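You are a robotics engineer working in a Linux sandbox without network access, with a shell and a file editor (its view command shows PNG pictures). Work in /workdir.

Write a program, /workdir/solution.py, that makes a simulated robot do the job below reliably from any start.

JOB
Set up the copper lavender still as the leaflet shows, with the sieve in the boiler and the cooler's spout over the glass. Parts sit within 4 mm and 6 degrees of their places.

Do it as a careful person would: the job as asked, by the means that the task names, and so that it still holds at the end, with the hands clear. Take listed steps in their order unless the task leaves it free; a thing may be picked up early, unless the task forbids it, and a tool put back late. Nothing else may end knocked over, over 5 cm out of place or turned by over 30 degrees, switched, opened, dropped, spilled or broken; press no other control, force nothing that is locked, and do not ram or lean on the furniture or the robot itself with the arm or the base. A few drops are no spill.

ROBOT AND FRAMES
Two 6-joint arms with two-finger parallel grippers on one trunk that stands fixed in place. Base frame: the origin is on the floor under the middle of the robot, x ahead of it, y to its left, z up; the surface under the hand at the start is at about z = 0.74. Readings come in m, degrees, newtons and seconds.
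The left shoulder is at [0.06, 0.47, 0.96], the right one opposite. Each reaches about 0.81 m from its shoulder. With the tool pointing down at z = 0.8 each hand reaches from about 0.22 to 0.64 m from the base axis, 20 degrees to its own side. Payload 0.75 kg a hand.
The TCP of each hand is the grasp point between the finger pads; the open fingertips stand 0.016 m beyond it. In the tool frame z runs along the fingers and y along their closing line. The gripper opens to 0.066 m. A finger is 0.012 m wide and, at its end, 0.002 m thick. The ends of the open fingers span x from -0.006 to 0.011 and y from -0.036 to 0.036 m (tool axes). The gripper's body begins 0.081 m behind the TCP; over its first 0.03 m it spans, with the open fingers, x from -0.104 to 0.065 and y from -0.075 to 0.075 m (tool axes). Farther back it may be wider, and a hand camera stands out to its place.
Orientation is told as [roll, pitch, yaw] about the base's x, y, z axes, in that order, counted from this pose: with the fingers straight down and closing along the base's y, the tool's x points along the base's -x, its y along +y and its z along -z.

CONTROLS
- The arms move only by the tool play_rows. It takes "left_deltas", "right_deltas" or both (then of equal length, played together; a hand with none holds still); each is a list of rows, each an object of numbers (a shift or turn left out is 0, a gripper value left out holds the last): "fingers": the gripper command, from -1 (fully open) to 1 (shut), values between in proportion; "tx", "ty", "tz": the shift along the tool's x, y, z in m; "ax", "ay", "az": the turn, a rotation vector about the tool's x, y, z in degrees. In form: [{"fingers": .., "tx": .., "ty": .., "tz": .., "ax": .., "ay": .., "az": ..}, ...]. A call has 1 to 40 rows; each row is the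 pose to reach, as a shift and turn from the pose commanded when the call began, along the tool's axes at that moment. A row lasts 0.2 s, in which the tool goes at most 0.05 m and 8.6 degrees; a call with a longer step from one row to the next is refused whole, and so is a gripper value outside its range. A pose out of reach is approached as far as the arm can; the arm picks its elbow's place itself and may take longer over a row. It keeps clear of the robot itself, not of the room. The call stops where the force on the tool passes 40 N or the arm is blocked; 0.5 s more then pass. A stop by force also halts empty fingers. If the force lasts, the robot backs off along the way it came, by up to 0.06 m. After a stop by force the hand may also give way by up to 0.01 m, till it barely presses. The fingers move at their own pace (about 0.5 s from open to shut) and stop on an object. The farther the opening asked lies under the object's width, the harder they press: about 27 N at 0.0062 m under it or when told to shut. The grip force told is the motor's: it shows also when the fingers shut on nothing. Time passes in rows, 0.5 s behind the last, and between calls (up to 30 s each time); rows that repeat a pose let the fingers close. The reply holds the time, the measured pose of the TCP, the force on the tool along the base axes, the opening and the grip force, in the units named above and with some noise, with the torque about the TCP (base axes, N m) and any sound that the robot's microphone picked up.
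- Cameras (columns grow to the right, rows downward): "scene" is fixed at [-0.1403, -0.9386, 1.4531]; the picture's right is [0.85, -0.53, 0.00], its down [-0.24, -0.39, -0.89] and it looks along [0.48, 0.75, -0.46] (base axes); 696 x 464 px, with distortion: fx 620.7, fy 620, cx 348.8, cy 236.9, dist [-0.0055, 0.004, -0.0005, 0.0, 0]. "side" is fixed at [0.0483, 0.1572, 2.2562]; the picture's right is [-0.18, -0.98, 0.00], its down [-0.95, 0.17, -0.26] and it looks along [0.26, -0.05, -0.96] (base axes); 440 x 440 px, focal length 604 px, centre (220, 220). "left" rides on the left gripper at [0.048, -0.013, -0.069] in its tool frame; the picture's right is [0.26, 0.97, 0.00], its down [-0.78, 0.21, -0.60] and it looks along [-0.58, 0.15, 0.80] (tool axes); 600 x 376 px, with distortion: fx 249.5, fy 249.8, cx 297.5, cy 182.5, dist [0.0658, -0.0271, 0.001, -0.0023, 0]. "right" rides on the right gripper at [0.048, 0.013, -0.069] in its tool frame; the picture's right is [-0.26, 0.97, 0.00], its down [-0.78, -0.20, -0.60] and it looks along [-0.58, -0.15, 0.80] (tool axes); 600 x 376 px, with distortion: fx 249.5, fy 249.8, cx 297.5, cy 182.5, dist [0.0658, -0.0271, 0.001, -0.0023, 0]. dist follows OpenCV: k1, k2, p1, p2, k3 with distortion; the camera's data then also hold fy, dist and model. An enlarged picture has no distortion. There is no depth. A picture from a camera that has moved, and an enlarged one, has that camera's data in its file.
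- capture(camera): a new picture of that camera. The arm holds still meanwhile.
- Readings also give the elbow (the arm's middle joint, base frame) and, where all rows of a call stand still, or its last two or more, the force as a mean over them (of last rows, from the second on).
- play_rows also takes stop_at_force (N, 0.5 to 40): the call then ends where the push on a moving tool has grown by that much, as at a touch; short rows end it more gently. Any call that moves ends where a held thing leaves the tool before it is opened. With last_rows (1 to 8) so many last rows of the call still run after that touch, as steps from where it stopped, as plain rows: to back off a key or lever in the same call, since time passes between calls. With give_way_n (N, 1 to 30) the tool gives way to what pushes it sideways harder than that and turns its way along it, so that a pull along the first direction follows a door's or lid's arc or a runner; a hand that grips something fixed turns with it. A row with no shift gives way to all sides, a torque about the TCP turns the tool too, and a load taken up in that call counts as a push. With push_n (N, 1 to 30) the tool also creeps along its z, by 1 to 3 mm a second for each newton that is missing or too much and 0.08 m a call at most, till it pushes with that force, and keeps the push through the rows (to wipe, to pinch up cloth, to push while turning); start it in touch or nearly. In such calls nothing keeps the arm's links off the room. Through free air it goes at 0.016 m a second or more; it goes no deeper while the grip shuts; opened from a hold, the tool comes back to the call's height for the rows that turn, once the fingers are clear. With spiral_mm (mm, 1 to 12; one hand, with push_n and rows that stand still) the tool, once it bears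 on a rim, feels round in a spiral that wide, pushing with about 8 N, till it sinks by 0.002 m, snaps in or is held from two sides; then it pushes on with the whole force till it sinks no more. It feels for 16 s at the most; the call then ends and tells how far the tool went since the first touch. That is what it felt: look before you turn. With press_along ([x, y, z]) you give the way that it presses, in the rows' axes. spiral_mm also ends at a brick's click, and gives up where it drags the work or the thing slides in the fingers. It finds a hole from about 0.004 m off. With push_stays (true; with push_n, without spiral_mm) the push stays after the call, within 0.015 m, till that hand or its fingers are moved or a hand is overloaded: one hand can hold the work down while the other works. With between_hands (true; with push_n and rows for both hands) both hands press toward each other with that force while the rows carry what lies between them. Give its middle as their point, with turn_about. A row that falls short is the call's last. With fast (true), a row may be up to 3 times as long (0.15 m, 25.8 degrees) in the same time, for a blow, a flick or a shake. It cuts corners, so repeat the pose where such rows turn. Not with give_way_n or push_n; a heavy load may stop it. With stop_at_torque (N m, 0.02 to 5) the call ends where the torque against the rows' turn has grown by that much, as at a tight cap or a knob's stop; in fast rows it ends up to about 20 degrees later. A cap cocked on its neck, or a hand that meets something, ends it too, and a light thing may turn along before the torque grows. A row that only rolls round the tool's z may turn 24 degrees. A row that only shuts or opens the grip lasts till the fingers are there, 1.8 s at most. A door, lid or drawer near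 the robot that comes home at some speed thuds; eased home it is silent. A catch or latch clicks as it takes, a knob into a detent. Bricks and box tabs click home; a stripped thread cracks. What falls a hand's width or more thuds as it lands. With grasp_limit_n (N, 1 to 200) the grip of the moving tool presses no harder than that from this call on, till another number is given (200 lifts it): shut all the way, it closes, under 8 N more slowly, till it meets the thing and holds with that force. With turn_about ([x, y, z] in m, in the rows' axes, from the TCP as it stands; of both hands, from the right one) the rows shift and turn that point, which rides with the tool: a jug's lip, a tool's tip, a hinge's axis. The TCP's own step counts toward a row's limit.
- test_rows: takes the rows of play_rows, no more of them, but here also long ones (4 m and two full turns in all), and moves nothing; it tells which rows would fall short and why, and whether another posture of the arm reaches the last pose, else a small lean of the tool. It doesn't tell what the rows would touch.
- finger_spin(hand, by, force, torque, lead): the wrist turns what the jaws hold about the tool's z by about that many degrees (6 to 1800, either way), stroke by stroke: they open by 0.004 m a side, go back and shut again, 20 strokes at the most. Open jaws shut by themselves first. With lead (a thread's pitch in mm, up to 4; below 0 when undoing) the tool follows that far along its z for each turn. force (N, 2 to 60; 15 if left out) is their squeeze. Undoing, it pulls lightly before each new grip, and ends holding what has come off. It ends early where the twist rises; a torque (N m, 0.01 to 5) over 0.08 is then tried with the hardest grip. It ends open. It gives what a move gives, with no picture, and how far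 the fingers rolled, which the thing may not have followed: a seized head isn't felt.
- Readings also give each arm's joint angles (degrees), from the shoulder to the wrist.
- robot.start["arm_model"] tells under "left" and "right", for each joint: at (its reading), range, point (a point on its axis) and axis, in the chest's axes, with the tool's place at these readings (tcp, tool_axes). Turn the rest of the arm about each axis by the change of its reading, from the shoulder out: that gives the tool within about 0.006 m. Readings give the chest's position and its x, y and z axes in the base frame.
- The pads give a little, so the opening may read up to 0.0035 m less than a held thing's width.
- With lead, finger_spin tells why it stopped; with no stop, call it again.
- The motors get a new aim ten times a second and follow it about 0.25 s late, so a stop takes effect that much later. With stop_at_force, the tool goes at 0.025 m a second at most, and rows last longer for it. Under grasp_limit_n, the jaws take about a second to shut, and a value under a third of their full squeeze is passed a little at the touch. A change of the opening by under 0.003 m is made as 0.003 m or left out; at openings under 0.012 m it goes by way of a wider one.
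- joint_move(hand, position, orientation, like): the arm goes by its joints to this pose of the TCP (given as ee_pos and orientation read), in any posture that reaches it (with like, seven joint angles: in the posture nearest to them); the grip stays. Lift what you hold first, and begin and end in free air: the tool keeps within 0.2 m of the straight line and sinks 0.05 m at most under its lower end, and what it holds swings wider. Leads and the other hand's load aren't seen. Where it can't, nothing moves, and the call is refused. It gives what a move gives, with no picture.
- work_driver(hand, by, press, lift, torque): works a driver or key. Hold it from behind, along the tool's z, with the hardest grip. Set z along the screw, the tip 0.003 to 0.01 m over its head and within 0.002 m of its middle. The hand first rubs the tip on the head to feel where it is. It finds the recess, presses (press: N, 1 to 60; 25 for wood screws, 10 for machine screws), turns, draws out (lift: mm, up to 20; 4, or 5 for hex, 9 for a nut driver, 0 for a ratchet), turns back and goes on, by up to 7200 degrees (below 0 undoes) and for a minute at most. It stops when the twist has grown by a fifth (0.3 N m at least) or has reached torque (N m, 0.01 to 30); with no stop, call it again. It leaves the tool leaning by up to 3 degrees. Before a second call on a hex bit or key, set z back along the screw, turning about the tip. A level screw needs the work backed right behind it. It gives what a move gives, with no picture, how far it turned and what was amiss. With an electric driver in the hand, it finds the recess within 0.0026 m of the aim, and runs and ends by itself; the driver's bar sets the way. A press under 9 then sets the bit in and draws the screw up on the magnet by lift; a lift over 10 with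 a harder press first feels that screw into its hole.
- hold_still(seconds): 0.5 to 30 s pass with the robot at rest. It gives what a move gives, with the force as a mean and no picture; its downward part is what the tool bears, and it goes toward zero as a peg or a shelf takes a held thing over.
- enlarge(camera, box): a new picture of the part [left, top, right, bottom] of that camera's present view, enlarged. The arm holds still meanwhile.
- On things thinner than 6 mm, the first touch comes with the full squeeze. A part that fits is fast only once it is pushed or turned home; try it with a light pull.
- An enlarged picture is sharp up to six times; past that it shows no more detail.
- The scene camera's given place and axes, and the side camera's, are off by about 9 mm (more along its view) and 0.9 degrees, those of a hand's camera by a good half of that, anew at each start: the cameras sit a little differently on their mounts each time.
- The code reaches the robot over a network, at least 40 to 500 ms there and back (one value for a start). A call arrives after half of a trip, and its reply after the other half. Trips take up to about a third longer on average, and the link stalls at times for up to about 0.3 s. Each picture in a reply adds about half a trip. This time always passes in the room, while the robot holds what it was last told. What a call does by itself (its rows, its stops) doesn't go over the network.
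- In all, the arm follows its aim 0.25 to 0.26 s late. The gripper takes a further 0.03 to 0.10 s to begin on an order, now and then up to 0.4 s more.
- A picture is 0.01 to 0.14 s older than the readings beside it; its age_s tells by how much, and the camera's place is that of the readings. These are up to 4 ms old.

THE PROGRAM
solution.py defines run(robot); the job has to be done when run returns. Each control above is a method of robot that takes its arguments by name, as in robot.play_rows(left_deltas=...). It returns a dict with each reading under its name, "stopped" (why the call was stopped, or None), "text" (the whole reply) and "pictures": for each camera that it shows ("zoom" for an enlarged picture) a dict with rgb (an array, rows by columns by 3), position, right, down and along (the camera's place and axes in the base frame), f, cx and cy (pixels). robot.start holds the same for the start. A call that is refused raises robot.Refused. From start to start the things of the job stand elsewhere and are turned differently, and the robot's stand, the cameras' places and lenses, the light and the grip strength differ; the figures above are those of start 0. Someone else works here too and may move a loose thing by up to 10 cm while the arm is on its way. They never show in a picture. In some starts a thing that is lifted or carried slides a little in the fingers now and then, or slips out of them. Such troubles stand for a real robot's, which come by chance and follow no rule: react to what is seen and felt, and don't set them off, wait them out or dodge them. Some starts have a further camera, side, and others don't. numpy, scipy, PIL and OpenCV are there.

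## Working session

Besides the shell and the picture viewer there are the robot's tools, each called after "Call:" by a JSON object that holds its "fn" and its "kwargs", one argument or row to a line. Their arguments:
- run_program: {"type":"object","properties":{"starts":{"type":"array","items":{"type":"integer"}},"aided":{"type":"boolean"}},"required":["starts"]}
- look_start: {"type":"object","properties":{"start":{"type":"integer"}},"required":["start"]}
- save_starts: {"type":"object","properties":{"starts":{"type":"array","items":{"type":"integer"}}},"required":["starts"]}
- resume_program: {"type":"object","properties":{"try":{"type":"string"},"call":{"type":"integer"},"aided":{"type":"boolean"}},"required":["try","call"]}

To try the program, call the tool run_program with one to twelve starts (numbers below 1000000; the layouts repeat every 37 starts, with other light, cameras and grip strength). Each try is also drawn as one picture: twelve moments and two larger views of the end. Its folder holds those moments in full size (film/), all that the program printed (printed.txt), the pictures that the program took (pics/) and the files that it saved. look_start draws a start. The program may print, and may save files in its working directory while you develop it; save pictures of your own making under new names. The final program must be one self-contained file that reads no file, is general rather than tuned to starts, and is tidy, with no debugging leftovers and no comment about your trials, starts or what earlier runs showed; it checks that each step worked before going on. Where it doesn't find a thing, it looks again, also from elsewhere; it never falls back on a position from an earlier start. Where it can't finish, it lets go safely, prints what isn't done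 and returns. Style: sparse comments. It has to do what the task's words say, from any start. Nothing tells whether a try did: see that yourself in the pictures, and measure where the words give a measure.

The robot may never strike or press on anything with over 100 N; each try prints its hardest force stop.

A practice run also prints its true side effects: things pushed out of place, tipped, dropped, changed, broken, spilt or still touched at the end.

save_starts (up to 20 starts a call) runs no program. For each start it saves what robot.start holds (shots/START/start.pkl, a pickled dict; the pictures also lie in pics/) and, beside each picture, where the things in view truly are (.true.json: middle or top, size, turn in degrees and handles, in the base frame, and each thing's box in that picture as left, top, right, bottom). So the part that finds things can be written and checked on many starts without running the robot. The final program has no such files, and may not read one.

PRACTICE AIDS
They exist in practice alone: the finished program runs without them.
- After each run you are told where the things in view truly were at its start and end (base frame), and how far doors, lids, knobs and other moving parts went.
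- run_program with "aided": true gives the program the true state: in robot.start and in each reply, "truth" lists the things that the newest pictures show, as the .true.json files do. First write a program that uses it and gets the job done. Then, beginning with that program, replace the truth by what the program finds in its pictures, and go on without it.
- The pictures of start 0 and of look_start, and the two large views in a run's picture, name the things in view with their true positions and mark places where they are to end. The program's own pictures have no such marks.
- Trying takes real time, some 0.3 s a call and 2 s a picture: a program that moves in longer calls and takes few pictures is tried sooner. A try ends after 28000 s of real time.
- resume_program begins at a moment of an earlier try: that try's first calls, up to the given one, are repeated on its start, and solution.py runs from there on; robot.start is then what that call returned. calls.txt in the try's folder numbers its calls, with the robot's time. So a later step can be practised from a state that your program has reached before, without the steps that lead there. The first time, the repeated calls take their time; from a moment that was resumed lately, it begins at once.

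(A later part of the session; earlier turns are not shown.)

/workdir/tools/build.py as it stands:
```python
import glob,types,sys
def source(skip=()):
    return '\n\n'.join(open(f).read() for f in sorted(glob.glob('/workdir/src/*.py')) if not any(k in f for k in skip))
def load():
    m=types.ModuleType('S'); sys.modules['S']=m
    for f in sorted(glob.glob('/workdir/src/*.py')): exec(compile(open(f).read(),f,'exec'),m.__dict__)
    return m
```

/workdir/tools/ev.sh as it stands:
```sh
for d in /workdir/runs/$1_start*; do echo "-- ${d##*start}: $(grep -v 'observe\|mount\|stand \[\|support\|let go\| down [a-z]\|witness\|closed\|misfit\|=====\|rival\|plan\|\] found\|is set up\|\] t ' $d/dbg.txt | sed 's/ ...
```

Call:
{"fn": "run_program", "kwargs": {
  "starts": [279,293,302,303,307,310,313,317,320,322,326,329]
}}

```text
start 279: the program ran to its end; ended at 940 s after 522 calls; force stops 0; side effects: none; picture: runs/023_start279/film.png
truly, at the start (base frame, m): spirit burner middle [0.45, 0.151, 0.769], turned -146.0 degrees; boiler middle [0.655, 0.261, 0.784], turned 105.0 degrees; sieve middle [0.344, 0.226, 0.757], turned 158.0 degrees; column middle [0.553, 0.106, 0.775], turned -175.0 degrees; onion head middle [0.503, 0.268, 0.782], turned -87.0 degrees; cooler middle [0.613, -0.301, 0.788], turned 79.0 degrees; cooling coil middle [0.42, -0.465, 0.761], turned -180.0 degrees; swan neck middle [0.598, -0.36, 0.802], turned -180.0 degrees; thermometer middle [0.335, -0.063, 0.753], turned 17.0 degrees; collecting glass middle [0.425, -0.154, 0.776], turned 44.0 degrees; still stand middle [0.56, -0.07, 0.795], turned -90.0 degrees; lavender still board middle [0.55, -0.07, 0.772], turned -90.0 degrees
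truly, at the end (base frame, m): spirit burner middle [0.578, -0.005, 0.785], turned -98.0 degrees; boiler middle [0.579, -0.005, 0.846], turned 106.0 degrees; sieve middle [0.58, -0.005, 0.881], turned -133.0 degrees; column middle [0.579, -0.005, 0.893], turned -159.0 degrees; onion head middle [0.58, -0.005, 0.938], turned -57.0 degrees; cooler middle [0.566, -0.139, 0.868], turned -91.0 degrees; cooling coil middle [0.579, -0.14, 0.883], turned -118.0 degrees; swan neck middle [0.58, -0.072, 0.966], turned -91.0 degrees; thermometer middle [0.581, -0.034, 1.013], turned -9.0 degrees; collecting glass middle [0.522, -0.14, 0.792], turned 36.0 degrees
truly, parts that move: brown carton front top flap turns from 90 (shut) to 0 (open) degrees: 0 at the start, 0 to 0 on the way, 0 at the end; brown carton back top flap turns from 90 (shut) to 0 (open) degrees: 0 at the start, 0 to 0 on the way, 0 at the end

start 293: the program ran to its end; ended at 1591 s after 781 calls; force stops 0; side effects: none; picture: runs/023_start293/film.png
truly, at the start (base frame, m): spirit burner middle [0.505, 0.099, 0.769], turned -176.0 degrees; boiler middle [0.694, 0.198, 0.784], turned -21.0 degrees; sieve middle [0.414, 0.179, 0.757], turned -173.0 degrees; column middle [0.64, 0.063, 0.775], turned -90.0 degrees; onion head middle [0.533, 0.214, 0.782], turned -127.0 degrees; cooler middle [0.669, -0.311, 0.788], turned -161.0 degrees; cooling coil middle [0.595, -0.31, 0.799], turned -90.0 degrees; swan neck middle [0.647, -0.41, 0.802], turned 180.0 degrees; thermometer middle [0.473, -0.132, 0.765], turned 89.0 degrees; collecting glass middle [0.449, -0.195, 0.776], turned 84.0 degrees; still stand middle [0.61, -0.12, 0.795], turned -90.0 degrees; lavender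 still board middle [0.6, -0.12, 0.772], turned -90.0 degrees
truly, at the end (base frame, m): spirit burner middle [0.628, -0.055, 0.785], turned 44.0 degrees; boiler middle [0.628, -0.055, 0.846], turned -95.0 degrees; sieve middle [0.628, -0.055, 0.881], turned 158.0 degrees; column middle [0.628, -0.055, 0.893], turned 172.0 degrees; onion head middle [0.628, -0.055, 0.938], turned -109.0 degrees; cooler middle [0.616, -0.189, 0.868], turned -90.0 degrees; cooling coil middle [0.629, -0.189, 0.883], turned -99.0 degrees; swan neck middle [0.628, -0.122, 0.966], turned -89.0 degrees; thermometer middle [0.628, -0.084, 1.013], turned 112.0 degrees; collecting glass middle [0.571, -0.189, 0.792], turned 67.0 degrees
truly, parts that move: brown carton left top flap turns from 90 (shut) to 0 (open) degrees: 0 at the start, 0 to 0 on the way, 0 at the end; brown carton front top flap turns from 90 (shut) to 0 (open) degrees: 0 at the start, 0 to 0 on the way, 0 at the end; brown carton back top flap turns from 90 (shut) to 0 (open) degrees: 0 at the start, 0 to 0 on the way, 0 at the end

start 302: the program ran to its end; ended at 901 s after 538 calls; force stops 0; side effects: none; picture: runs/023_start302/film.png
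truly, at the start (base frame, m): spirit burner middle [0.351, 0.021, 0.757], turned 106.0 degrees; boiler middle [0.647, 0.305, 0.784], turned -138.0 degrees; sieve middle [0.347, 0.096, 0.757], turned 69.0 degrees; column middle [0.393, 0.329, 0.769], turned -20.0 degrees; onion head middle [0.534, 0.266, 0.782], turned -105.0 degrees; cooler middle [0.646, -0.226, 0.788], turned -96.0 degrees; cooling coil middle [0.523, -0.207, 0.799], turned -78.0 degrees; swan neck middle [0.597, -0.31, 0.802], turned 180.0 degrees; thermometer middle [0.339, -0.082, 0.753], turned 138.0 degrees; collecting glass middle [0.359, -0.333, 0.764], turned -156.0 degrees; still stand middle [0.56, -0.02, 0.795], turned -90.0 degrees; lavender still board middle [0.55, -0.02, 0.772], turned -90.0 degrees
truly, at the end (base frame, m): spirit burner middle [0.579, 0.044, 0.785], turned 158.0 degrees; boiler middle [0.579, 0.045, 0.846], turned -155.0 degrees; sieve middle [0.579, 0.044, 0.881], turned 124.0 degrees; column middle [0.578, 0.045, 0.893], turned 51.0 degrees; onion head middle [0.578, 0.044, 0.938], turned -80.0 degrees; cooler middle [0.565, -0.091, 0.868], turned -89.0 degrees; cooling coil middle [0.578, -0.09, 0.883], turned -71.0 degrees; swan neck middle [0.605, -0.29, 0.778], turned -179.0 degrees; thermometer middle [0.339, -0.082, 0.753], turned 138.0 degrees; collecting glass middle [0.521, -0.09, 0.792], turned 156.0 degrees
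truly, parts that move: brown carton back top flap turns from 90 (shut) to 0 (open) degrees: 0 at the start, 0 to 0 on the way, 0 at the end; brown carton front top flap turns from 90 (shut) to 0 (open) degrees: 0 at the start, 0 to 0 on the way, 0 at the end; brown carton left top flap turns from 90 (shut) to 0 (open) degrees: 0 at the start, 0 to 0 on the way, 0 at the end

start 303: the program ran to its end; ended at 861 s after 538 calls; force stops 0; side effects: none; picture: runs/023_start303/film.png
truly, at the start (base frame, m): spirit burner middle [0.442, 0.011, 0.769], turned 1.0 degrees; boiler middle [0.656, 0.305, 0.784], turned -60.0 degrees; sieve middle [0.401, 0.222, 0.769], turned 150.0 degrees; column middle [0.59, 0.163, 0.775], turned -90.0 degrees; onion head middle [0.542, 0.268, 0.782], turned -4.0 degrees; cooler middle [0.547, -0.423, 0.768], turned 174.0 degrees; cooling coil middle [0.569, -0.252, 0.799], turned -167.0 degrees; swan neck middle [0.597, -0.31, 0.802], turned 180.0 degrees; thermometer middle [0.422, -0.348, 0.765], turned -75.0 degrees; collecting glass middle [0.33, -0.144, 0.757], turned 93.0 degrees; still stand middle [0.56, -0.02, 0.795], turned -90.0 degrees; lavender still board middle [0.55, -0.02, 0.772], turned -90.0 degrees
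truly, at the end (base frame, m): spirit burner middle [0.578, 0.045, 0.785], turned 10.0 degrees; boiler middle [0.579, 0.044, 0.846], turned -88.0 degrees; sieve middle [0.579, 0.045, 0.881], turned -167.0 degrees; column middle [0.579, 0.045, 0.893], turned -94.0 degrees; onion head middle [0.578, 0.045, 0.938], turned 12.0 degrees; cooler middle [0.565, -0.09, 0.868], turned -89.0 degrees; cooling coil middle [0.579, -0.09, 0.883], turned -168.0 degrees; swan neck middle [0.578, -0.023, 0.966], turned -89.0 degrees; thermometer middle [0.577, 0.015, 1.013], turned -18.0 degrees; collecting glass middle [0.52, -0.09, 0.792], turned -135.0 degrees
truly, parts that move: brown carton back top flap turns from 90 (shut) to 0 (open) degrees: 0 at the start, 0 to 0 on the way, 0 at the end; brown carton front top flap turns from 90 (shut) to 0 (open) degrees: 0 at the start, 0 to 0 on the way, 0 at the end; brown carton left top flap turns from 90 (shut) to 0 (open) degrees: 0 at the start, 0 to 0 on the way, 0 at the end

start 307: the program ran to its end; ended at 888 s after 555 calls; force stops 0; side effects: none; picture: runs/023_start307/film.png
truly, at the start (base frame, m): spirit burner middle [0.396, 0.171, 0.769], turned 127.0 degrees; boiler middle [0.667, 0.234, 0.784], turned 6.0 degrees; sieve middle [0.368, 0.024, 0.763], turned -124.0 degrees; column middle [0.541, 0.226, 0.775], turned -26.0 degrees; onion head middle [0.439, 0.341, 0.776], turned 178.0 degrees; cooler middle [0.64, -0.226, 0.788], turned 66.0 degrees; cooling coil middle [0.521, -0.21, 0.799], turned -94.0 degrees; swan neck middle [0.597, -0.31, 0.802], turned 180.0 degrees; thermometer middle [0.342, -0.108, 0.753], turned 131.0 degrees; collecting glass middle [0.362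, -0.257, 0.764], turned 117.0 degrees; still stand middle [0.56, -0.02, 0.795], turned -90.0 degrees; lavender still board middle [0.55, -0.02, 0.772], turned -90.0 degrees
truly, at the end (base frame, m): spirit burner middle [0.579, 0.044, 0.785], turned 91.0 degrees; boiler middle [0.578, 0.044, 0.846], turned -10.0 degrees; sieve middle [0.579, 0.044, 0.881], turned -66.0 degrees; column middle [0.579, 0.044, 0.893], turned -15.0 degrees; onion head middle [0.579, 0.045, 0.938], turned 73.0 degrees; cooler middle [0.566, -0.09, 0.868], turned -89.0 degrees; cooling coil middle [0.579, -0.089, 0.883], turned -98.0 degrees; swan neck middle [0.58, -0.021, 0.966], turned -90.0 degrees; thermometer middle [0.579, 0.017, 1.013], turned 153.0 degrees; collecting glass middle [0.521, -0.089, 0.792], turned 109.0 degrees
truly, parts that move: brown carton back top flap turns from 90 (shut) to 0 (open) degrees: 0 at the start, 0 to 0 on the way, 0 at the end

start 310: the program ran to its end; ended at 819 s after 476 calls; force stops 0; side effects: none; picture: runs/023_start310/film.png
truly, at the start (base frame, m): spirit burner middle [0.371, 0.125, 0.763], turned 152.0 degrees; boiler middle [0.632, 0.285, 0.784], turned 75.0 degrees; sieve middle [0.449, 0.159, 0.769], turned -65.0 degrees; column middle [0.64, 0.154, 0.775], turned -180.0 degrees; onion head middle [0.428, 0.34, 0.776], turned 26.0 degrees; cooler middle [0.647, -0.21, 0.788], turned -90.0 degrees; cooling coil middle [0.545, -0.258, 0.799], turned 137.0 degrees; swan neck middle [0.598, -0.31, 0.802], turned -180.0 degrees; thermometer middle [0.378, -0.014, 0.753], turned -1.0 degrees; collecting glass middle [0.358, -0.182, 0.764], turned -58.0 degrees; still stand middle [0.56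, -0.02, 0.795], turned -90.0 degrees; lavender still board middle [0.55, -0.02, 0.772], turned -90.0 degrees
truly, at the end (base frame, m): spirit burner middle [0.579, 0.045, 0.785], turned -118.0 degrees; boiler middle [0.579, 0.045, 0.846], turned 52.0 degrees; sieve middle [0.578, 0.045, 0.881], turned -107.0 degrees; column middle [0.579, 0.044, 0.893], turned 165.0 degrees; onion head middle [0.58, 0.045, 0.938], turned -72.0 degrees; cooler middle [0.566, -0.09, 0.868], turned -89.0 degrees; cooling coil middle [0.58, -0.089, 0.883], turned 126.0 degrees; swan neck middle [0.579, -0.022, 0.966], turned -90.0 degrees; thermometer middle [0.579, 0.015, 1.013], turned 59.0 degrees; collecting glass middle [0.521, -0.089, 0.792], turned -64.0 degrees
truly, parts that move: brown carton back top flap turns from 90 (shut) to 0 (open) degrees: 0 at the start, 0 to 0 on the way, 0 at the end; brown carton front top flap turns from 90 (shut) to 0 (open) degrees: 0 at the start, 0 to 0 on the way, 0 at the end; brown carton left top flap turns from 90 (shut) to 0 (open) degrees: 0 at the start, 0 to 0 on the way, 0 at the end

start 313: the program ran to its end; ended at 708 s after 463 calls; force stops 0; side effects: none; picture: runs/023_start313/film.png
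truly, at the start (base frame, m): spirit burner middle [0.368, 0.116, 0.762], turned 65.0 degrees; boiler middle [0.635, 0.304, 0.784], turned -4.0 degrees; sieve middle [0.44, -0.015, 0.769], turned -138.0 degrees; column middle [0.631, 0.179, 0.775], turned -27.0 degrees; onion head middle [0.53, 0.255, 0.782], turned -90.0 degrees; cooler middle [0.647, -0.21, 0.788], turned -90.0 degrees; cooling coil middle [0.534, -0.407, 0.761], turned 180.0 degrees; swan neck middle [0.597, -0.31, 0.802], turned 180.0 degrees; thermometer middle [0.347, -0.153, 0.753], turned 25.0 degrees; collecting glass middle [0.346, -0.063, 0.764], turned 46.0 degrees; still stand middle [0.56, -0.02, 0.795], turned -90.0 degrees; lavender still board middle [0.55, -0.02, 0.772], turned -90.0 degrees
truly, at the end (base frame, m): spirit burner middle [0.579, 0.045, 0.785], turned 151.0 degrees; boiler middle [0.579, 0.045, 0.846], turned -23.0 degrees; sieve middle [0.58, 0.044, 0.881], turned -124.0 degrees; column middle [0.579, 0.044, 0.893], turned -43.0 degrees; onion head middle [0.579, 0.045, 0.938], turned -77.0 degrees; cooler middle [0.565, -0.09, 0.868], turned -90.0 degrees; cooling coil middle [0.578, -0.091, 0.883], turned -33.0 degrees; swan neck middle [0.578, -0.023, 0.966], turned -90.0 degrees; thermometer middle [0.577, 0.015, 1.013], turned 66.0 degrees; collecting glass middle [0.521, -0.089, 0.792], turned 30.0 degrees
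truly, parts that move: brown carton left top flap turns from 90 (shut) to 0 (open) degrees: 0 at the start, 0 to 0 on the way, 0 at the end; brown carton front top flap turns from 90 (shut) to 0 (open) degrees: 0 at the start, 0 to 0 on the way, 0 at the end; brown carton back top flap turns from 90 (shut) to 0 (open) degrees: 0 at the start, 0 to 0 on the way, 0 at the end

start 317: the program ran to its end; ended at 756 s after 467 calls; force stops 0; side effects: none; picture: runs/023_start317/film.png
truly, at the start (base frame, m): spirit burner middle [0.428, -0.139, 0.769], turned 66.0 degrees; boiler middle [0.645, 0.255, 0.784], turned -90.0 degrees; sieve middle [0.403, 0.194, 0.769], turned 108.0 degrees; column middle [0.59, 0.163, 0.775], turned -90.0 degrees; onion head middle [0.535, 0.239, 0.782], turned 6.0 degrees; cooler middle [0.647, -0.21, 0.788], turned -90.0 degrees; cooling coil middle [0.542, -0.413, 0.761], turned -3.0 degrees; swan neck middle [0.597, -0.31, 0.802], turned 180.0 degrees; thermometer middle [0.383, -0.273, 0.753], turned -31.0 degrees; collecting glass middle [0.401, -0.054, 0.776], turned 73.0 degrees; still stand middle [0.56, -0.02, 0.795], turned -90.0 degrees; lavender still board middle [0.55, -0.02, 0.772], turned -90.0 degrees
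truly, at the end (base frame, m): spirit burner middle [0.578, 0.046, 0.785], turned 77.0 degrees; boiler middle [0.579, 0.045, 0.846], turned -105.0 degrees; sieve middle [0.58, 0.044, 0.881], turned 152.0 degrees; column middle [0.579, 0.045, 0.893], turned -91.0 degrees; onion head middle [0.579, 0.045, 0.938], turned 20.0 degrees; cooler middle [0.566, -0.09, 0.868], turned -88.0 degrees; cooling coil middle [0.579, -0.09, 0.883], turned 135.0 degrees; swan neck middle [0.579, -0.022, 0.966], turned -90.0 degrees; thermometer middle [0.579, 0.017, 1.013], turned 64.0 degrees; collecting glass middle [0.52, -0.09, 0.792], turned 65.0 degrees
truly, parts that move: brown carton left top flap turns from 90 (shut) to 0 (open) degrees: 0 at the start, 0 to 0 on the way, 0 at the end; brown carton front top flap turns from 90 (shut) to 0 (open) degrees: 0 at the start, 0 to 0 on the way, 0 at the end; brown carton back top flap turns from 90 (shut) to 0 (open) degrees: 0 at the start, 0 to 0 on the way, 0 at the end

start 320: the program ran to its end; ended at 811 s after 517 calls; force stops 0; side effects: none; picture: runs/023_start320/film.png
truly, at the start (base frame, m): spirit burner middle [0.399, 0.121, 0.769], turned -132.0 degrees; boiler middle [0.645, 0.255, 0.784], turned -90.0 degrees; sieve middle [0.4, 0.262, 0.769], turned -110.0 degrees; column middle [0.638, 0.155, 0.775], turned 101.0 degrees; onion head middle [0.53, 0.255, 0.782], turned -90.0 degrees; cooler middle [0.653, -0.258, 0.788], turned -86.0 degrees; cooling coil middle [0.407, -0.411, 0.761], turned 178.0 degrees; swan neck middle [0.597, -0.31, 0.802], turned 180.0 degrees; thermometer middle [0.492, -0.224, 0.765], turned -72.0 degrees; collecting glass middle [0.423,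 -0.03, 0.776], turned -40.0 degrees; still stand middle [0.56, -0.02, 0.795], turned -90.0 degrees; lavender still board middle [0.55, -0.02, 0.772], turned -90.0 degrees
truly, at the end (base frame, m): spirit burner middle [0.578, 0.045, 0.785], turned -149.0 degrees; boiler middle [0.579, 0.045, 0.846], turned -110.0 degrees; sieve middle [0.58, 0.044, 0.881], turned -164.0 degrees; column middle [0.579, 0.045, 0.893], turned 86.0 degrees; onion head middle [0.579, 0.045, 0.938], turned -74.0 degrees; cooler middle [0.566, -0.091, 0.868], turned -89.0 degrees; cooling coil middle [0.58, -0.091, 0.883], turned -77.0 degrees; swan neck middle [0.58, -0.022, 0.966], turned -90.0 degrees; thermometer middle [0.581, 0.016, 1.013], turned 0.0 degrees; collecting glass middle [0.521, -0.089, 0.792], turned -52.0 degrees
truly, parts that move: brown carton left top flap turns from 90 (shut) to 0 (open) degrees: 0 at the start, 0 to 0 on the way, 0 at the end; brown carton front top flap turns from 90 (shut) to 0 (open) degrees: 0 at the start, 0 to 0 on the way, 0 at the end; brown carton back top flap turns from 90 (shut) to 0 (open) degrees: 0 at the start, 0 to 0 on the way, 0 at the end

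start 322: the program ran to its end; ended at 910 s after 482 calls; force stops 0; side effects: none; picture: runs/023_start322/film.png
truly, at the start (base frame, m): spirit burner middle [0.42, 0.262, 0.769], turned 143.0 degrees; boiler middle [0.638, 0.335, 0.78], turned -164.0 degrees; sieve middle [0.345, 0.222, 0.757], turned -58.0 degrees; column middle [0.615, 0.214, 0.775], turned -5.0 degrees; onion head middle [0.53, 0.255, 0.782], turned -90.0 degrees; cooler middle [0.688, -0.122, 0.788], turned -176.0 degrees; cooling coil middle [0.573, -0.24, 0.799], turned -56.0 degrees; swan neck middle [0.597, -0.31, 0.802], turned 180.0 degrees; thermometer middle [0.484, -0.224, 0.765], turned -41.0 degrees; collecting glass middle [0.439, -0.062, 0.776], turned -121.0 degrees; still stand middle [0.56, -0.02, 0.795], turned -90.0 degrees; lavender still board middle [0.55, -0.02, 0.772], turned -90.0 degrees
truly, at the end (base frame, m): spirit burner middle [0.579, 0.044, 0.785], turned 112.0 degrees; boiler middle [0.578, 0.044, 0.846], turned 147.0 degrees; sieve middle [0.579, 0.044, 0.881], turned -115.0 degrees; column middle [0.579, 0.044, 0.893], turned -21.0 degrees; onion head middle [0.58, 0.045, 0.938], turned -71.0 degrees; cooler middle [0.565, -0.09, 0.868], turned -90.0 degrees; cooling coil middle [0.579, -0.09, 0.883], turned -38.0 degrees; swan neck middle [0.579, -0.022, 0.966], turned -90.0 degrees; thermometer middle [0.58, 0.016, 1.013], turned 40.0 degrees; collecting glass middle [0.521, -0.089, 0.792], turned -133.0 degrees
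truly, parts that move: brown carton back top flap turns from 90 (shut) to 0 (open) degrees: 0 at the start, 0 to 0 on the way, 0 at the end; brown carton front top flap turns from 90 (shut) to 0 (open) degrees: 0 at the start, 0 to 0 on the way, 0 at the end; brown carton left top flap turns from 90 (shut) to 0 (open) degrees: 0 at the start, 0 to 0 on the way, 0 at the end

start 326: the program ran to its end; ended at 794 s after 484 calls; force stops 0; side effects: none; picture: runs/023_start326/film.png
truly, at the start (base frame, m): spirit burner middle [0.394, -0.049, 0.769], turned -52.0 degrees; boiler middle [0.664, 0.263, 0.784], turned 176.0 degrees; sieve middle [0.399, 0.127, 0.769], turned 138.0 degrees; column middle [0.59, 0.163, 0.775], turned -90.0 degrees; onion head middle [0.477, 0.398, 0.764], turned 151.0 degrees; cooler middle [0.647, -0.21, 0.788], turned -90.0 degrees; cooling coil middle [0.566, -0.25, 0.799], turned 45.0 degrees; swan neck middle [0.598, -0.31, 0.802], turned -180.0 degrees; thermometer middle [0.373, -0.185, 0.753], turned -21.0 degrees; collecting glass middle [0.355, 0.021, 0.764], turned 165.0 degrees
truly, at the end (base frame, m): spirit burner middle [0.579, 0.045, 0.785], turned -38.0 degrees; boiler middle [0.579, 0.044, 0.846], turned 155.0 degrees; sieve middle [0.579, 0.043, 0.881], turned -170.0 degrees; column middle [0.579, 0.044, 0.893], turned -98.0 degrees; onion head middle [0.58, 0.044, 0.938], turned 136.0 degrees; cooler middle [0.566, -0.089, 0.868], turned -91.0 degrees; cooling coil middle [0.58, -0.091, 0.883], turned 44.0 degrees; swan neck middle [0.581, -0.023, 0.966], turned -90.0 degrees; thermometer middle [0.581, 0.014, 1.013], turned -150.0 degrees; collecting glass middle [0.521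, -0.089, 0.792], turned 144.0 degrees
truly, parts that move: brown carton back top flap turns from 90 (shut) to 0 (open) degrees: 0 at the start, 0 to 0 on the way, 0 at the end; brown carton back wall turns from 90 (shut) to 0 (open) degrees: 178 at the start, 178 to 178 on the way, 178 at the end

start 329: the program ran to its end; ended at 784 s after 500 calls; force stops 0; side effects: none; picture: runs/023_start329/film.png
truly, at the start (base frame, m): spirit burner middle [0.428, 0.034, 0.769], turned 34.0 degrees; boiler middle [0.645, 0.305, 0.784], turned -90.0 degrees; sieve middle [0.373, 0.166, 0.764], turned 102.0 degrees; column middle [0.642, 0.213, 0.775], turned -14.0 degrees; onion head middle [0.521, 0.322, 0.782], turned -67.0 degrees; cooler middle [0.64, -0.166, 0.788], turned 73.0 degrees; cooling coil middle [0.52, -0.199, 0.799], turned -26.0 degrees; swan neck middle [0.597, -0.26, 0.802], turned 180.0 degrees; thermometer middle [0.405, -0.097, 0.765], turned 34.0 degrees; collecting glass middle [0.361, -0.169, 0.764], turned -176.0 degrees; still stand middle [0.56, 0.03, 0.795], turned -90.0 degrees; lavender still board middle [0.55, 0.03, 0.772], turned -90.0 degrees
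truly, at the end (base frame, m): spirit burner middle [0.578, 0.094, 0.785], turned 40.0 degrees; boiler middle [0.579, 0.094, 0.846], turned -110.0 degrees; sieve middle [0.579, 0.094, 0.881], turned -179.0 degrees; column middle [0.58, 0.094, 0.893], turned -30.0 degrees; onion head middle [0.58, 0.094, 0.938], turned -71.0 degrees; cooler middle [0.566, -0.04, 0.868], turned -89.0 degrees; cooling coil middle [0.579, -0.04, 0.883], turned -48.0 degrees; swan neck middle [0.58, 0.027, 0.966], turned -91.0 degrees; thermometer middle [0.581, 0.064, 1.013], turned 54.0 degrees; collecting glass middle [0.521, -0.039, 0.792], turned -123.0 degrees
truly, parts that move: brown carton left top flap turns from 90 (shut) to 0 (open) degrees: 0 at the start, 0 to 0 on the way, 0 at the end; brown carton front top flap turns from 90 (shut) to 0 (open) degrees: 0 at the start, 0 to 0 on the way, 0 at the end; brown carton back top flap turns from 90 (shut) to 0 (open) degrees: 0 at the start, 0 to 0 on the way, 0 at the end
```

```bash
cd /workdir; sh tools/ev.sh 023 14 | cut -c1-900; echo; grep -v observe runs/023_start302/dbg.txt | tail -42 | cut -c1-170
```

```text
-- 279: [184] the sieve has shifted;[323] the cooler isn't where it was;[429] unpropped swan neck 0.36 [ 0.562 -0.377  0.802] [-0.1  0.2  1. ];
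-- 293: [48] unpropped sieve 0.38 [ 0.63  -0.278  0.782] [ 0.4 -0.2 -0.9];[48] unpropped sieve 0.38 [ 0.631 -0.278  0.781] [ 0.4 -0.3 -0.9];[48] unpropped sieve 0.37 [ 0.63  -0.278  0.782] [ 0.4 -0.2 -0.9];[69] the right arm LOST;[95] the fingers didn't close well on the spirit burner;[118] the fingers didn't close well on the spirit burner;[143] the right arm LOST;[222] the spirit burner has shifted;[223] the right arm LOST;[388] the boiler has shifted;[458] the sieve has shifted;[462] the sieve has shifted;
-- 302: [48] unpropped cooling coil 0.34 [0.391 0.324 0.79 ] [ 0.2 -0.4 -0.9];[68] the left arm LOST;[96] the spirit burner has shifted;[134] the collecting glass has shifted;[136] the right arm LOST;[190] the boiler isn't where it was;[467] the right arm LOST;[480] unpropped swan neck 0.37 [ 0.557 -0.172  0.767] [-0.  -0.8  0.6];[507] the swan neck has shifted;[518] the swan neck doesn't go in;[522] the swan neck has shifted;[533] the swan neck doesn't go in;[534] no grip brings the swan neck to its place;[534] no grip brings the swan neck to its place;
-- 303: [79] sunk spirit burner 0.54;[262] the left arm LOST;[491] the thermometer isn't where it was;
-- 307: [142] the boiler isn't where it was;[357] the cooler has shifted;[361] the cooler has shifted;
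-- 310: [371] sunk cooling coil 0.32;
-- 313: [48] unpropped cooling coil 0.36 [0.639 0.301 0.811] [ 0.6 -0.3 -0.8];
-- 317: 
-- 320: [66] the left arm LOST;
-- 322: [48] unpropped cooling coil 0.33 [ 0.591 -0.235  0.811] [-0. -0.  1.];[48] unpropped thermometer 0.33 [ 0.502 -0.223  0.779] [-0.1 -0.  -1. ];
-- 326: [409] the swan neck has shifted;
-- 329: [48] unpropped column 0.40 [0.633 0.324 0.793] [-0. -0.  1.];[307] the cooler has shifted;

[406] plan cooling coil  right seat cost 0.8 width 22 tilts 60o 60o drop 0.0 [95. 53.] [56. 86.]
[418] closed cooling coil 0.0207 31.7 [-0.3  0.1 -0.4  0.1  0.4 -0.1]
[432] down cooling coil 0.05600000000000001 [ 0.9 -1.1 -1.4 -0.9 -1.2  0.1]
[435] down cooling coil 0.031000000000000007 [-0.3 -1.2 -1.7 -0.6  0.7 -0.1]
[439] down cooling coil 0.0 [0.6 0.3 0.3 0.4 0.1 0.1]
[439] let go cooling coil [0.6 0.3 0.3 0.4 0.1 0.1]
[444] misfit cooling coil [ 0.6  0.2  0.1 -1.  -0.1  0. ] True
[450] found swan neck 0.66 [ 0.589 -0.326  0.802] tilt 0 [-0.  0.  1.] 
[450] ===== swan neck  726.0
[450] plan swan neck  right seat cost 4.1 width 12 tilts 46u 46u drop 0.0 [64. 46.] [ 52. -48.]
[463] closed swan neck 0.0107 32.5 [-0.2 -0.7 -0.8 -0.1  0.1 -0. ]
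[467] the right arm stopped: stopped in row 7 (right hand): the held thing left the tool; the commanded pose is now the measured one
[480] unpropped swan neck 0.37 [ 0.557 -0.172  0.767] [-0.  -0.8  0.6]
[480] found swan neck 0.44 [ 0.561 -0.42   0.751] tilt 83 [0.6 0.8 0.1] 
[486] found swan neck 0.49 [ 0.56  -0.418  0.753] tilt 84 [0.6 0.8 0.1] 
[486] ===== swan neck  786.4
[486] plan swan neck  right set down [ 0.52 -0.32  0.75] tilt 0 cost 20.8 width 12 tilts 8u 81u drop 0.0 [65. 48.] [ 69. -44.]
[498] closed swan neck 0.0107 32.3 [ 0.2 -0.6 -1.1 -0.1 -0.1 -0.1]
[507] the swan neck has shifted in the fingers
[508] plan swan neck held right set down [ 0.52 -0.32  0.75] tilt 0 cost 13.4 width 12 tilts 82u 82u drop 0.0 [ 70. -40.] [ 67. -41.]
[518] down swan neck 0.0 [ 1.4  8.4  7.9 -0.5 -1.  -2.5]
[518] the swan neck doesn't go in
[519] plan swan neck held right set down [ 0.52 -0.32  0.75] tilt 0 cost 15.9 width 12 tilts 83u 83u drop 0.0 [ 67. -39.] [ 60. -37.]
[522] the swan neck has shifted in the fingers
[522] plan swan neck held right set down [ 0.52 -0.32  0.75] tilt 0 cost 15.7 width 12 tilts 83u 84u drop 0.0 [ 62. -36.] [ 59. -37.]
[533] down swan neck 0.0 [ 2.8  8.2  7.9  0.5 -1.1 -2. ]
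[533] the swan neck doesn't go in
[534] no grip brings the swan neck to its place
[534] no grip brings the swan neck to its place
[534] no grip brings the swan neck to its place
[534] no grip brings the swan neck to its place
[534] no grip brings the swan neck to its place
[534] no grip brings the swan neck to its place
[534] no grip brings the swan neck to its place
[534] no grip brings the swan neck to its place
[534] no grip brings the swan neck to its place
[534] no grip brings the swan neck to its place
[534] no grip brings the swan neck to its place
[534] no grip brings the swan neck to its place
[534] no grip brings the swan neck to its place
[539] Not done: swan neck, thermometer
[539] t 1127.3154337406158 179.772074362 900.7 274.624
```

```bash
cd /workdir/tools; export OMP_NUM_THREADS=1 OPENBLAS_NUM_THREADS=1; awk -F'[][]' '$2>=498' ../runs/023_start302/dbg.txt | grep observe | cut -c1-330; python replay.py 23 302 499 538
```

```text
[501] right observe [-0.2  0.2 -0.1  0.  -0.  -0. ] sd [0.5 0.2 0.4 0.2 0.2 0.1] | board 0.75/83 | swan nec 0.57/232 [ 0.9  0.6 -0.1  1.2 -0.  -2.1]
[504] right observe [-0.2  0.9 -0.9 -0.1 -0.1 -0.1] sd [0.5 0.3 0.4 0.1 0.1 0.1] | board 0.78/123 | stand 0.74/45 | swan nec 0.54/240 [ 1.2 -0.5 -0.8  0.   0.1  0. ]
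[507] right observe [-0.1  0.3  0.2 -0.   0.  -0. ] sd [0.5 0.3 0.5 0.1 0.2 0.1] | board 0.76/115 | stand 0.49/15 | swan nec 0.56/241 [ 0.9 -0.  -0.2 -0.5 -0.5 -0. ]
[511] right observe [ 0.1  0.5 -0.2 -0.  -0.1 -0. ] sd [0.4 0.3 0.4 0.1 0.1 0.1] | board 0.76/146 | stand 0.70/49 | swan nec 0.55/242 [ 0.6  0.  -0.3  0.1 -0.1 -0.1]
[514] right observe [ 0.1 -0.1  0.  -0.1  0.1 -0. ] sd [0.5 0.3 0.5 0.1 0.1 0.1] | board 0.79/111 | stand 0.61/21 | swan nec 0.57/237 [ 0.7  0.  -0.1  0.  -0.4 -0.1]
[518] right observe [ 0.3 -0.2  0.1  0.1  0.   0. ] sd [0.5 0.5 0.4 0.1 0.1 0.1] | board 0.76/90 | stand 0.54/63 | swan nec 0.53/233 [-0.7  0.2 -1.   2.  -3.4 -0. ]
[522] right observe [-0.1  0.2 -0.4  0.1 -0.1  0. ] sd [0.4 0.3 0.3 0.1 0.1 0.1] | board 0.75/122 | stand 0.56/169 | cooler 0.26/17 | swan nec 0.56/231 [-0.  -0.   0.1  0.5 -0.4 -0.3]
[525] right observe [ 0.2 -0.  -0.3 -0.   0.1  0. ] sd [0.3 0.3 0.3 0.1 0.1 0.1] | board 0.74/125 | stand 0.56/175 | cooler 0.30/19 | swan nec 0.56/231 [ 0.2  0.  -0.1  0.1 -0.1 -0.1]
[528] right observe [ 0.1  0.1 -0.3  0.1  0.   0. ] sd [0.4 0.4 0.3 0.1 0.1 0.1] | board 0.74/97 | stand 0.61/126 | cooler 0.44/13 | swan nec 0.57/228 [ 0.8 -0.1 -0.3  1.5  0.3 -0. ]
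[533] right observe [ 0.2 -0.3  0.2  0.  -0.   0.2] sd [0.4 0.5 0.3 0.1 0.1 0.1] | board 0.72/76 | stand 0.58/179 | cooler 0.45/21 | swan nec 0.55/216 [-1.2  0.2 -0.4  0.7 -3.3 -0.1]
501 right 36 t 821.5 w 0.0107 F 32.0 [-0.5, 0.0, -0.6]  []
504 right 5 t 823.7 w 0.0107 F 32.9 [-1.3, -0.3, 0.0]  []
507 right 6 t 826.1 w 0.0107 F 32.8 [-0.6, -0.3, -1.2]  []
508 right 8 t 829.0 w 0.0107 F 31.9 [-1.7, 0.9, -0.9]  []
511 right 6 t 831.3 w 0.0107 F 32.8 [2.1, 0.1, -2.0]  []
514 right 7 t 833.9 w 0.0107 F 32.8 [-9.7, -2.2, 7.7]  []
515 right 7 t 836.0 w 0.0107 F 32.3 [-4.0, -0.6, 9.6]  []
518 right 7 t 838.6 w 0.0107 F 32.8 [-0.9, 0.5, -1.3]  []
519 right 9 t 841.6 w 0.0107 F 33.1 [-3.8, 0.6, -0.5]  []
522 right 8 t 845.0 w 0.0107 F 32.4 [-3.2, 0.9, -0.4]  []
525 right 6 t 847.5 w 0.0107 F 32.6 [-3.6, 0.7, -0.7]  []
528 right 5 t 849.7 w 0.0107 F 32.6 [-1.4, 0.2, -1.1]  []
529 right 7 t 851.8 w 0.0107 F 32.5 [-9.7, -2.3, 6.4]  []
530 right 7 t 853.8 w 0.0107 F 33.3 [-5.8, -1.0, 8.6]  []
533 right 7 t 856.5 w 0.0107 F 33.3 [-3.8, 1.4, 0.6]  []
534 right 7 t 888.5 w 0.0107 F 33.2 [2.5, 0.0, -0.9]  []
535 right 7 t 890.9 w 0.0403 F 0.0 [1.0, -0.2, -0.3]  []
536 right 7 t 892.9 w 0.0403 F 0.1 [-0.5, 0.6, 0.2]  []
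537 right 8 t 895.2 w 0.0403 F 0.1 [4.2, -0.2, -1.2]  []
538 right 24 t 900.7 w 0.0403 F 0.0 [-0.8, -0.1, 0.7]  []
```

View /workdir/view/a.png

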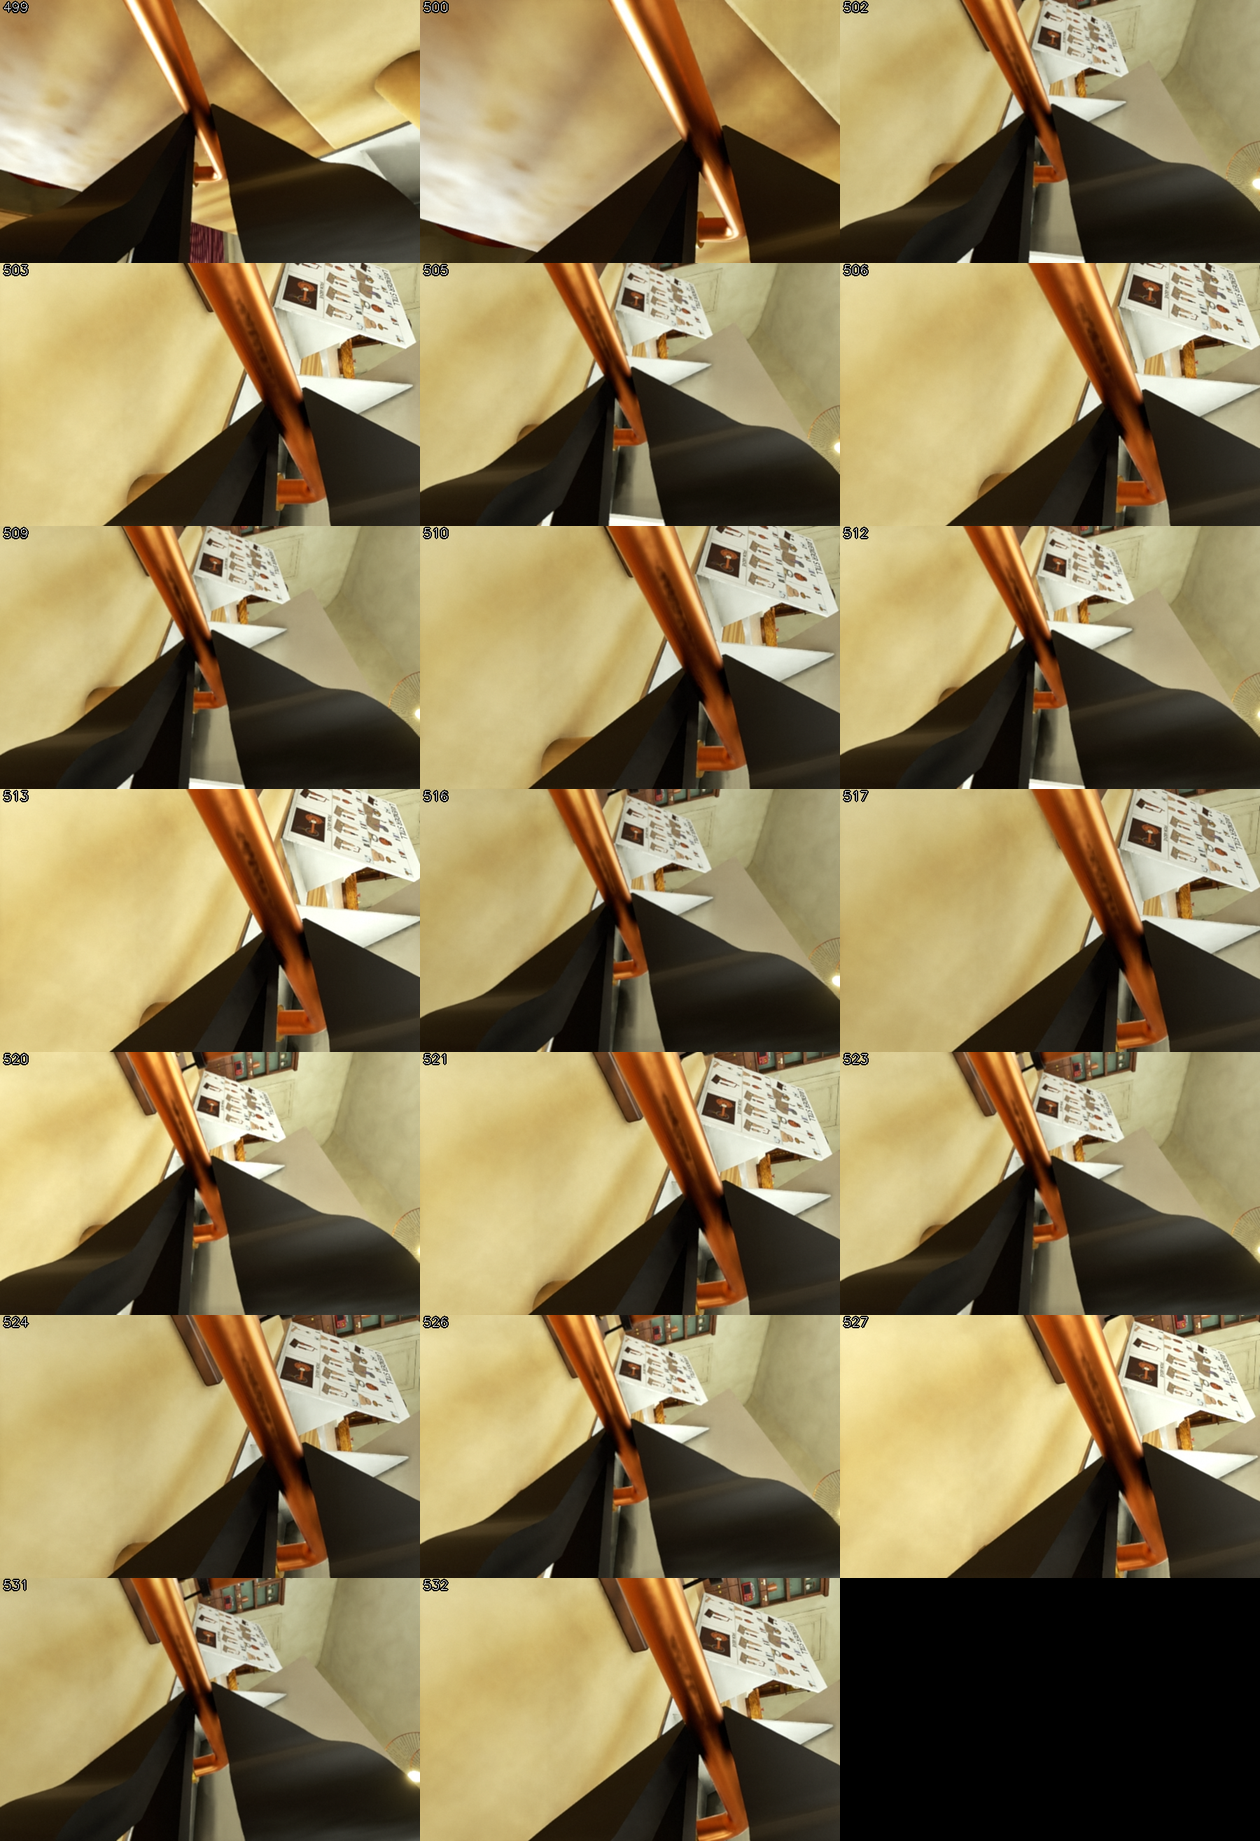

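```bash
cd /workdir/tools; cat mk.py x6.py; head -30 x7.py; sed -n 465,490p ../runs/023_start302/calls.txt
```

```text
import sys; sys.path.insert(0,'/workdir/tools')
import build
REC='''
import pickle, time
class _Log:
    n=0; f=open('log.pkl','wb'); t=0
    def append(s,x): s.n+=1; pickle.dump(x,s.f); s.f.flush(); s.t=x[2].get('t',s.t)
    def __len__(s): return s.n
LOG=_Log()
class Rec:
    def __init__(s,r): s.r=r; s.start=r.start; s.Refused=r.Refused; LOG.append(('start',{},r.start))
    def __getattr__(s,n):
        def f(**k):
            try: out=getattr(s.r,n)(**k)
            except s.Refused as e: LOG.append((n,k,{'refused':str(e)})); raise
            LOG.append((n,k,out)); return out
        return f
import builtins
_F=open('dbg.txt','w',buffering=1)
def print(*a): builtins.print('[%d]'%len(LOG),*a,file=_F)
np.set_printoptions(precision=4,suppress=True,linewidth=200)

'''
if __name__=='__main__':
    open('/workdir/solution.py','w').write(build.source()+REC+open(sys.argv[1]).read())
_run=run
def run(robot):
    import traceback,resource
    t0=time.time()
    try: _run(Rec(robot))
    except Exception: builtins.print(traceback.format_exc()[-300:]); print(traceback.format_exc())
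    print('t',time.time()-t0,time.process_time(),LOG.t,resource.getrusage(0).ru_maxrss/1e3)
def run(robot):
    rng=np.random.default_rng(1); out=[]
    for name in ('right','left'):
        arm=Arm(robot,name); arm.jump(pose([0.4,0.47*arm.side,1.0],hand_turn(0,10*DEG)))
        n=0
        while n<(700 if name=='right' else 200):
            q=rng.uniform([-60,-45,95,-100,10,-165],[85,50,164,100,100,165])*DEG
            if arm.side>0: q[0]=-q[0]
            T=links(q)[2]; W=shifted(T,arm.shoulder)
            if T[2,2]>0.1 or not 0.75<W[2,3]<1.1 or W[0,3]<0.2: continue
            b=hand_balls(0.06); g=gap(carry(W[None],b[:,:3])+[0,0,0],b[:,3],[TRUNK],far=0.08)[0]
            d=(TRUNK.shape.distance(carry(inverse(TRUNK.T)@W,b[:,:3]),0.2)-b[:,3]).min()
            if d<-0.03 or (d>0.06 and q[2]<135*DEG): continue
            rows=[]
            for M in links(arm.q+np.outer(np.linspace(0.2,1,5),q-arm.q))[2]:
                D=inverse(arm.command)@M; rows.append(dict(zip(("tx","ty","tz","ax","ay","az"),np.r_[D[:3,3],turn_of(D)/DEG].tolist())))
            n+=1
            try: out.append((name,q,robot.test_rows(**{name+'_deltas':rows})['text']))
            except robot.Refused as e: out.append((name,q,'refused '+str(e)))
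        arm.jump(Cell.parking(arm))
    pickle.dump(out,open('probe.pkl','wb'))
465 749.9 s enlarge
466 752.1 s play_rows
467 752.9 s joint_move
468 756.6 s play_rows
469 756.7 s capture
470 756.9 s enlarge
471 764.1 s play_rows
472 764.2 s capture
473 764.4 s enlarge
474 769.1 s play_rows
475 769.2 s capture
476 769.4 s enlarge
477 774.8 s play_rows
478 775.0 s capture
479 775.2 s enlarge
480 782.1 s play_rows
481 782.2 s capture
482 782.4 s enlarge
483 786.4 s play_rows
484 786.5 s capture
485 786.7 s enlarge
486 796.0 s play_rows
487 800.0 s play_rows
488 800.2 s capture
489 800.4 s enlarge
490 802.8 s play_rows
```

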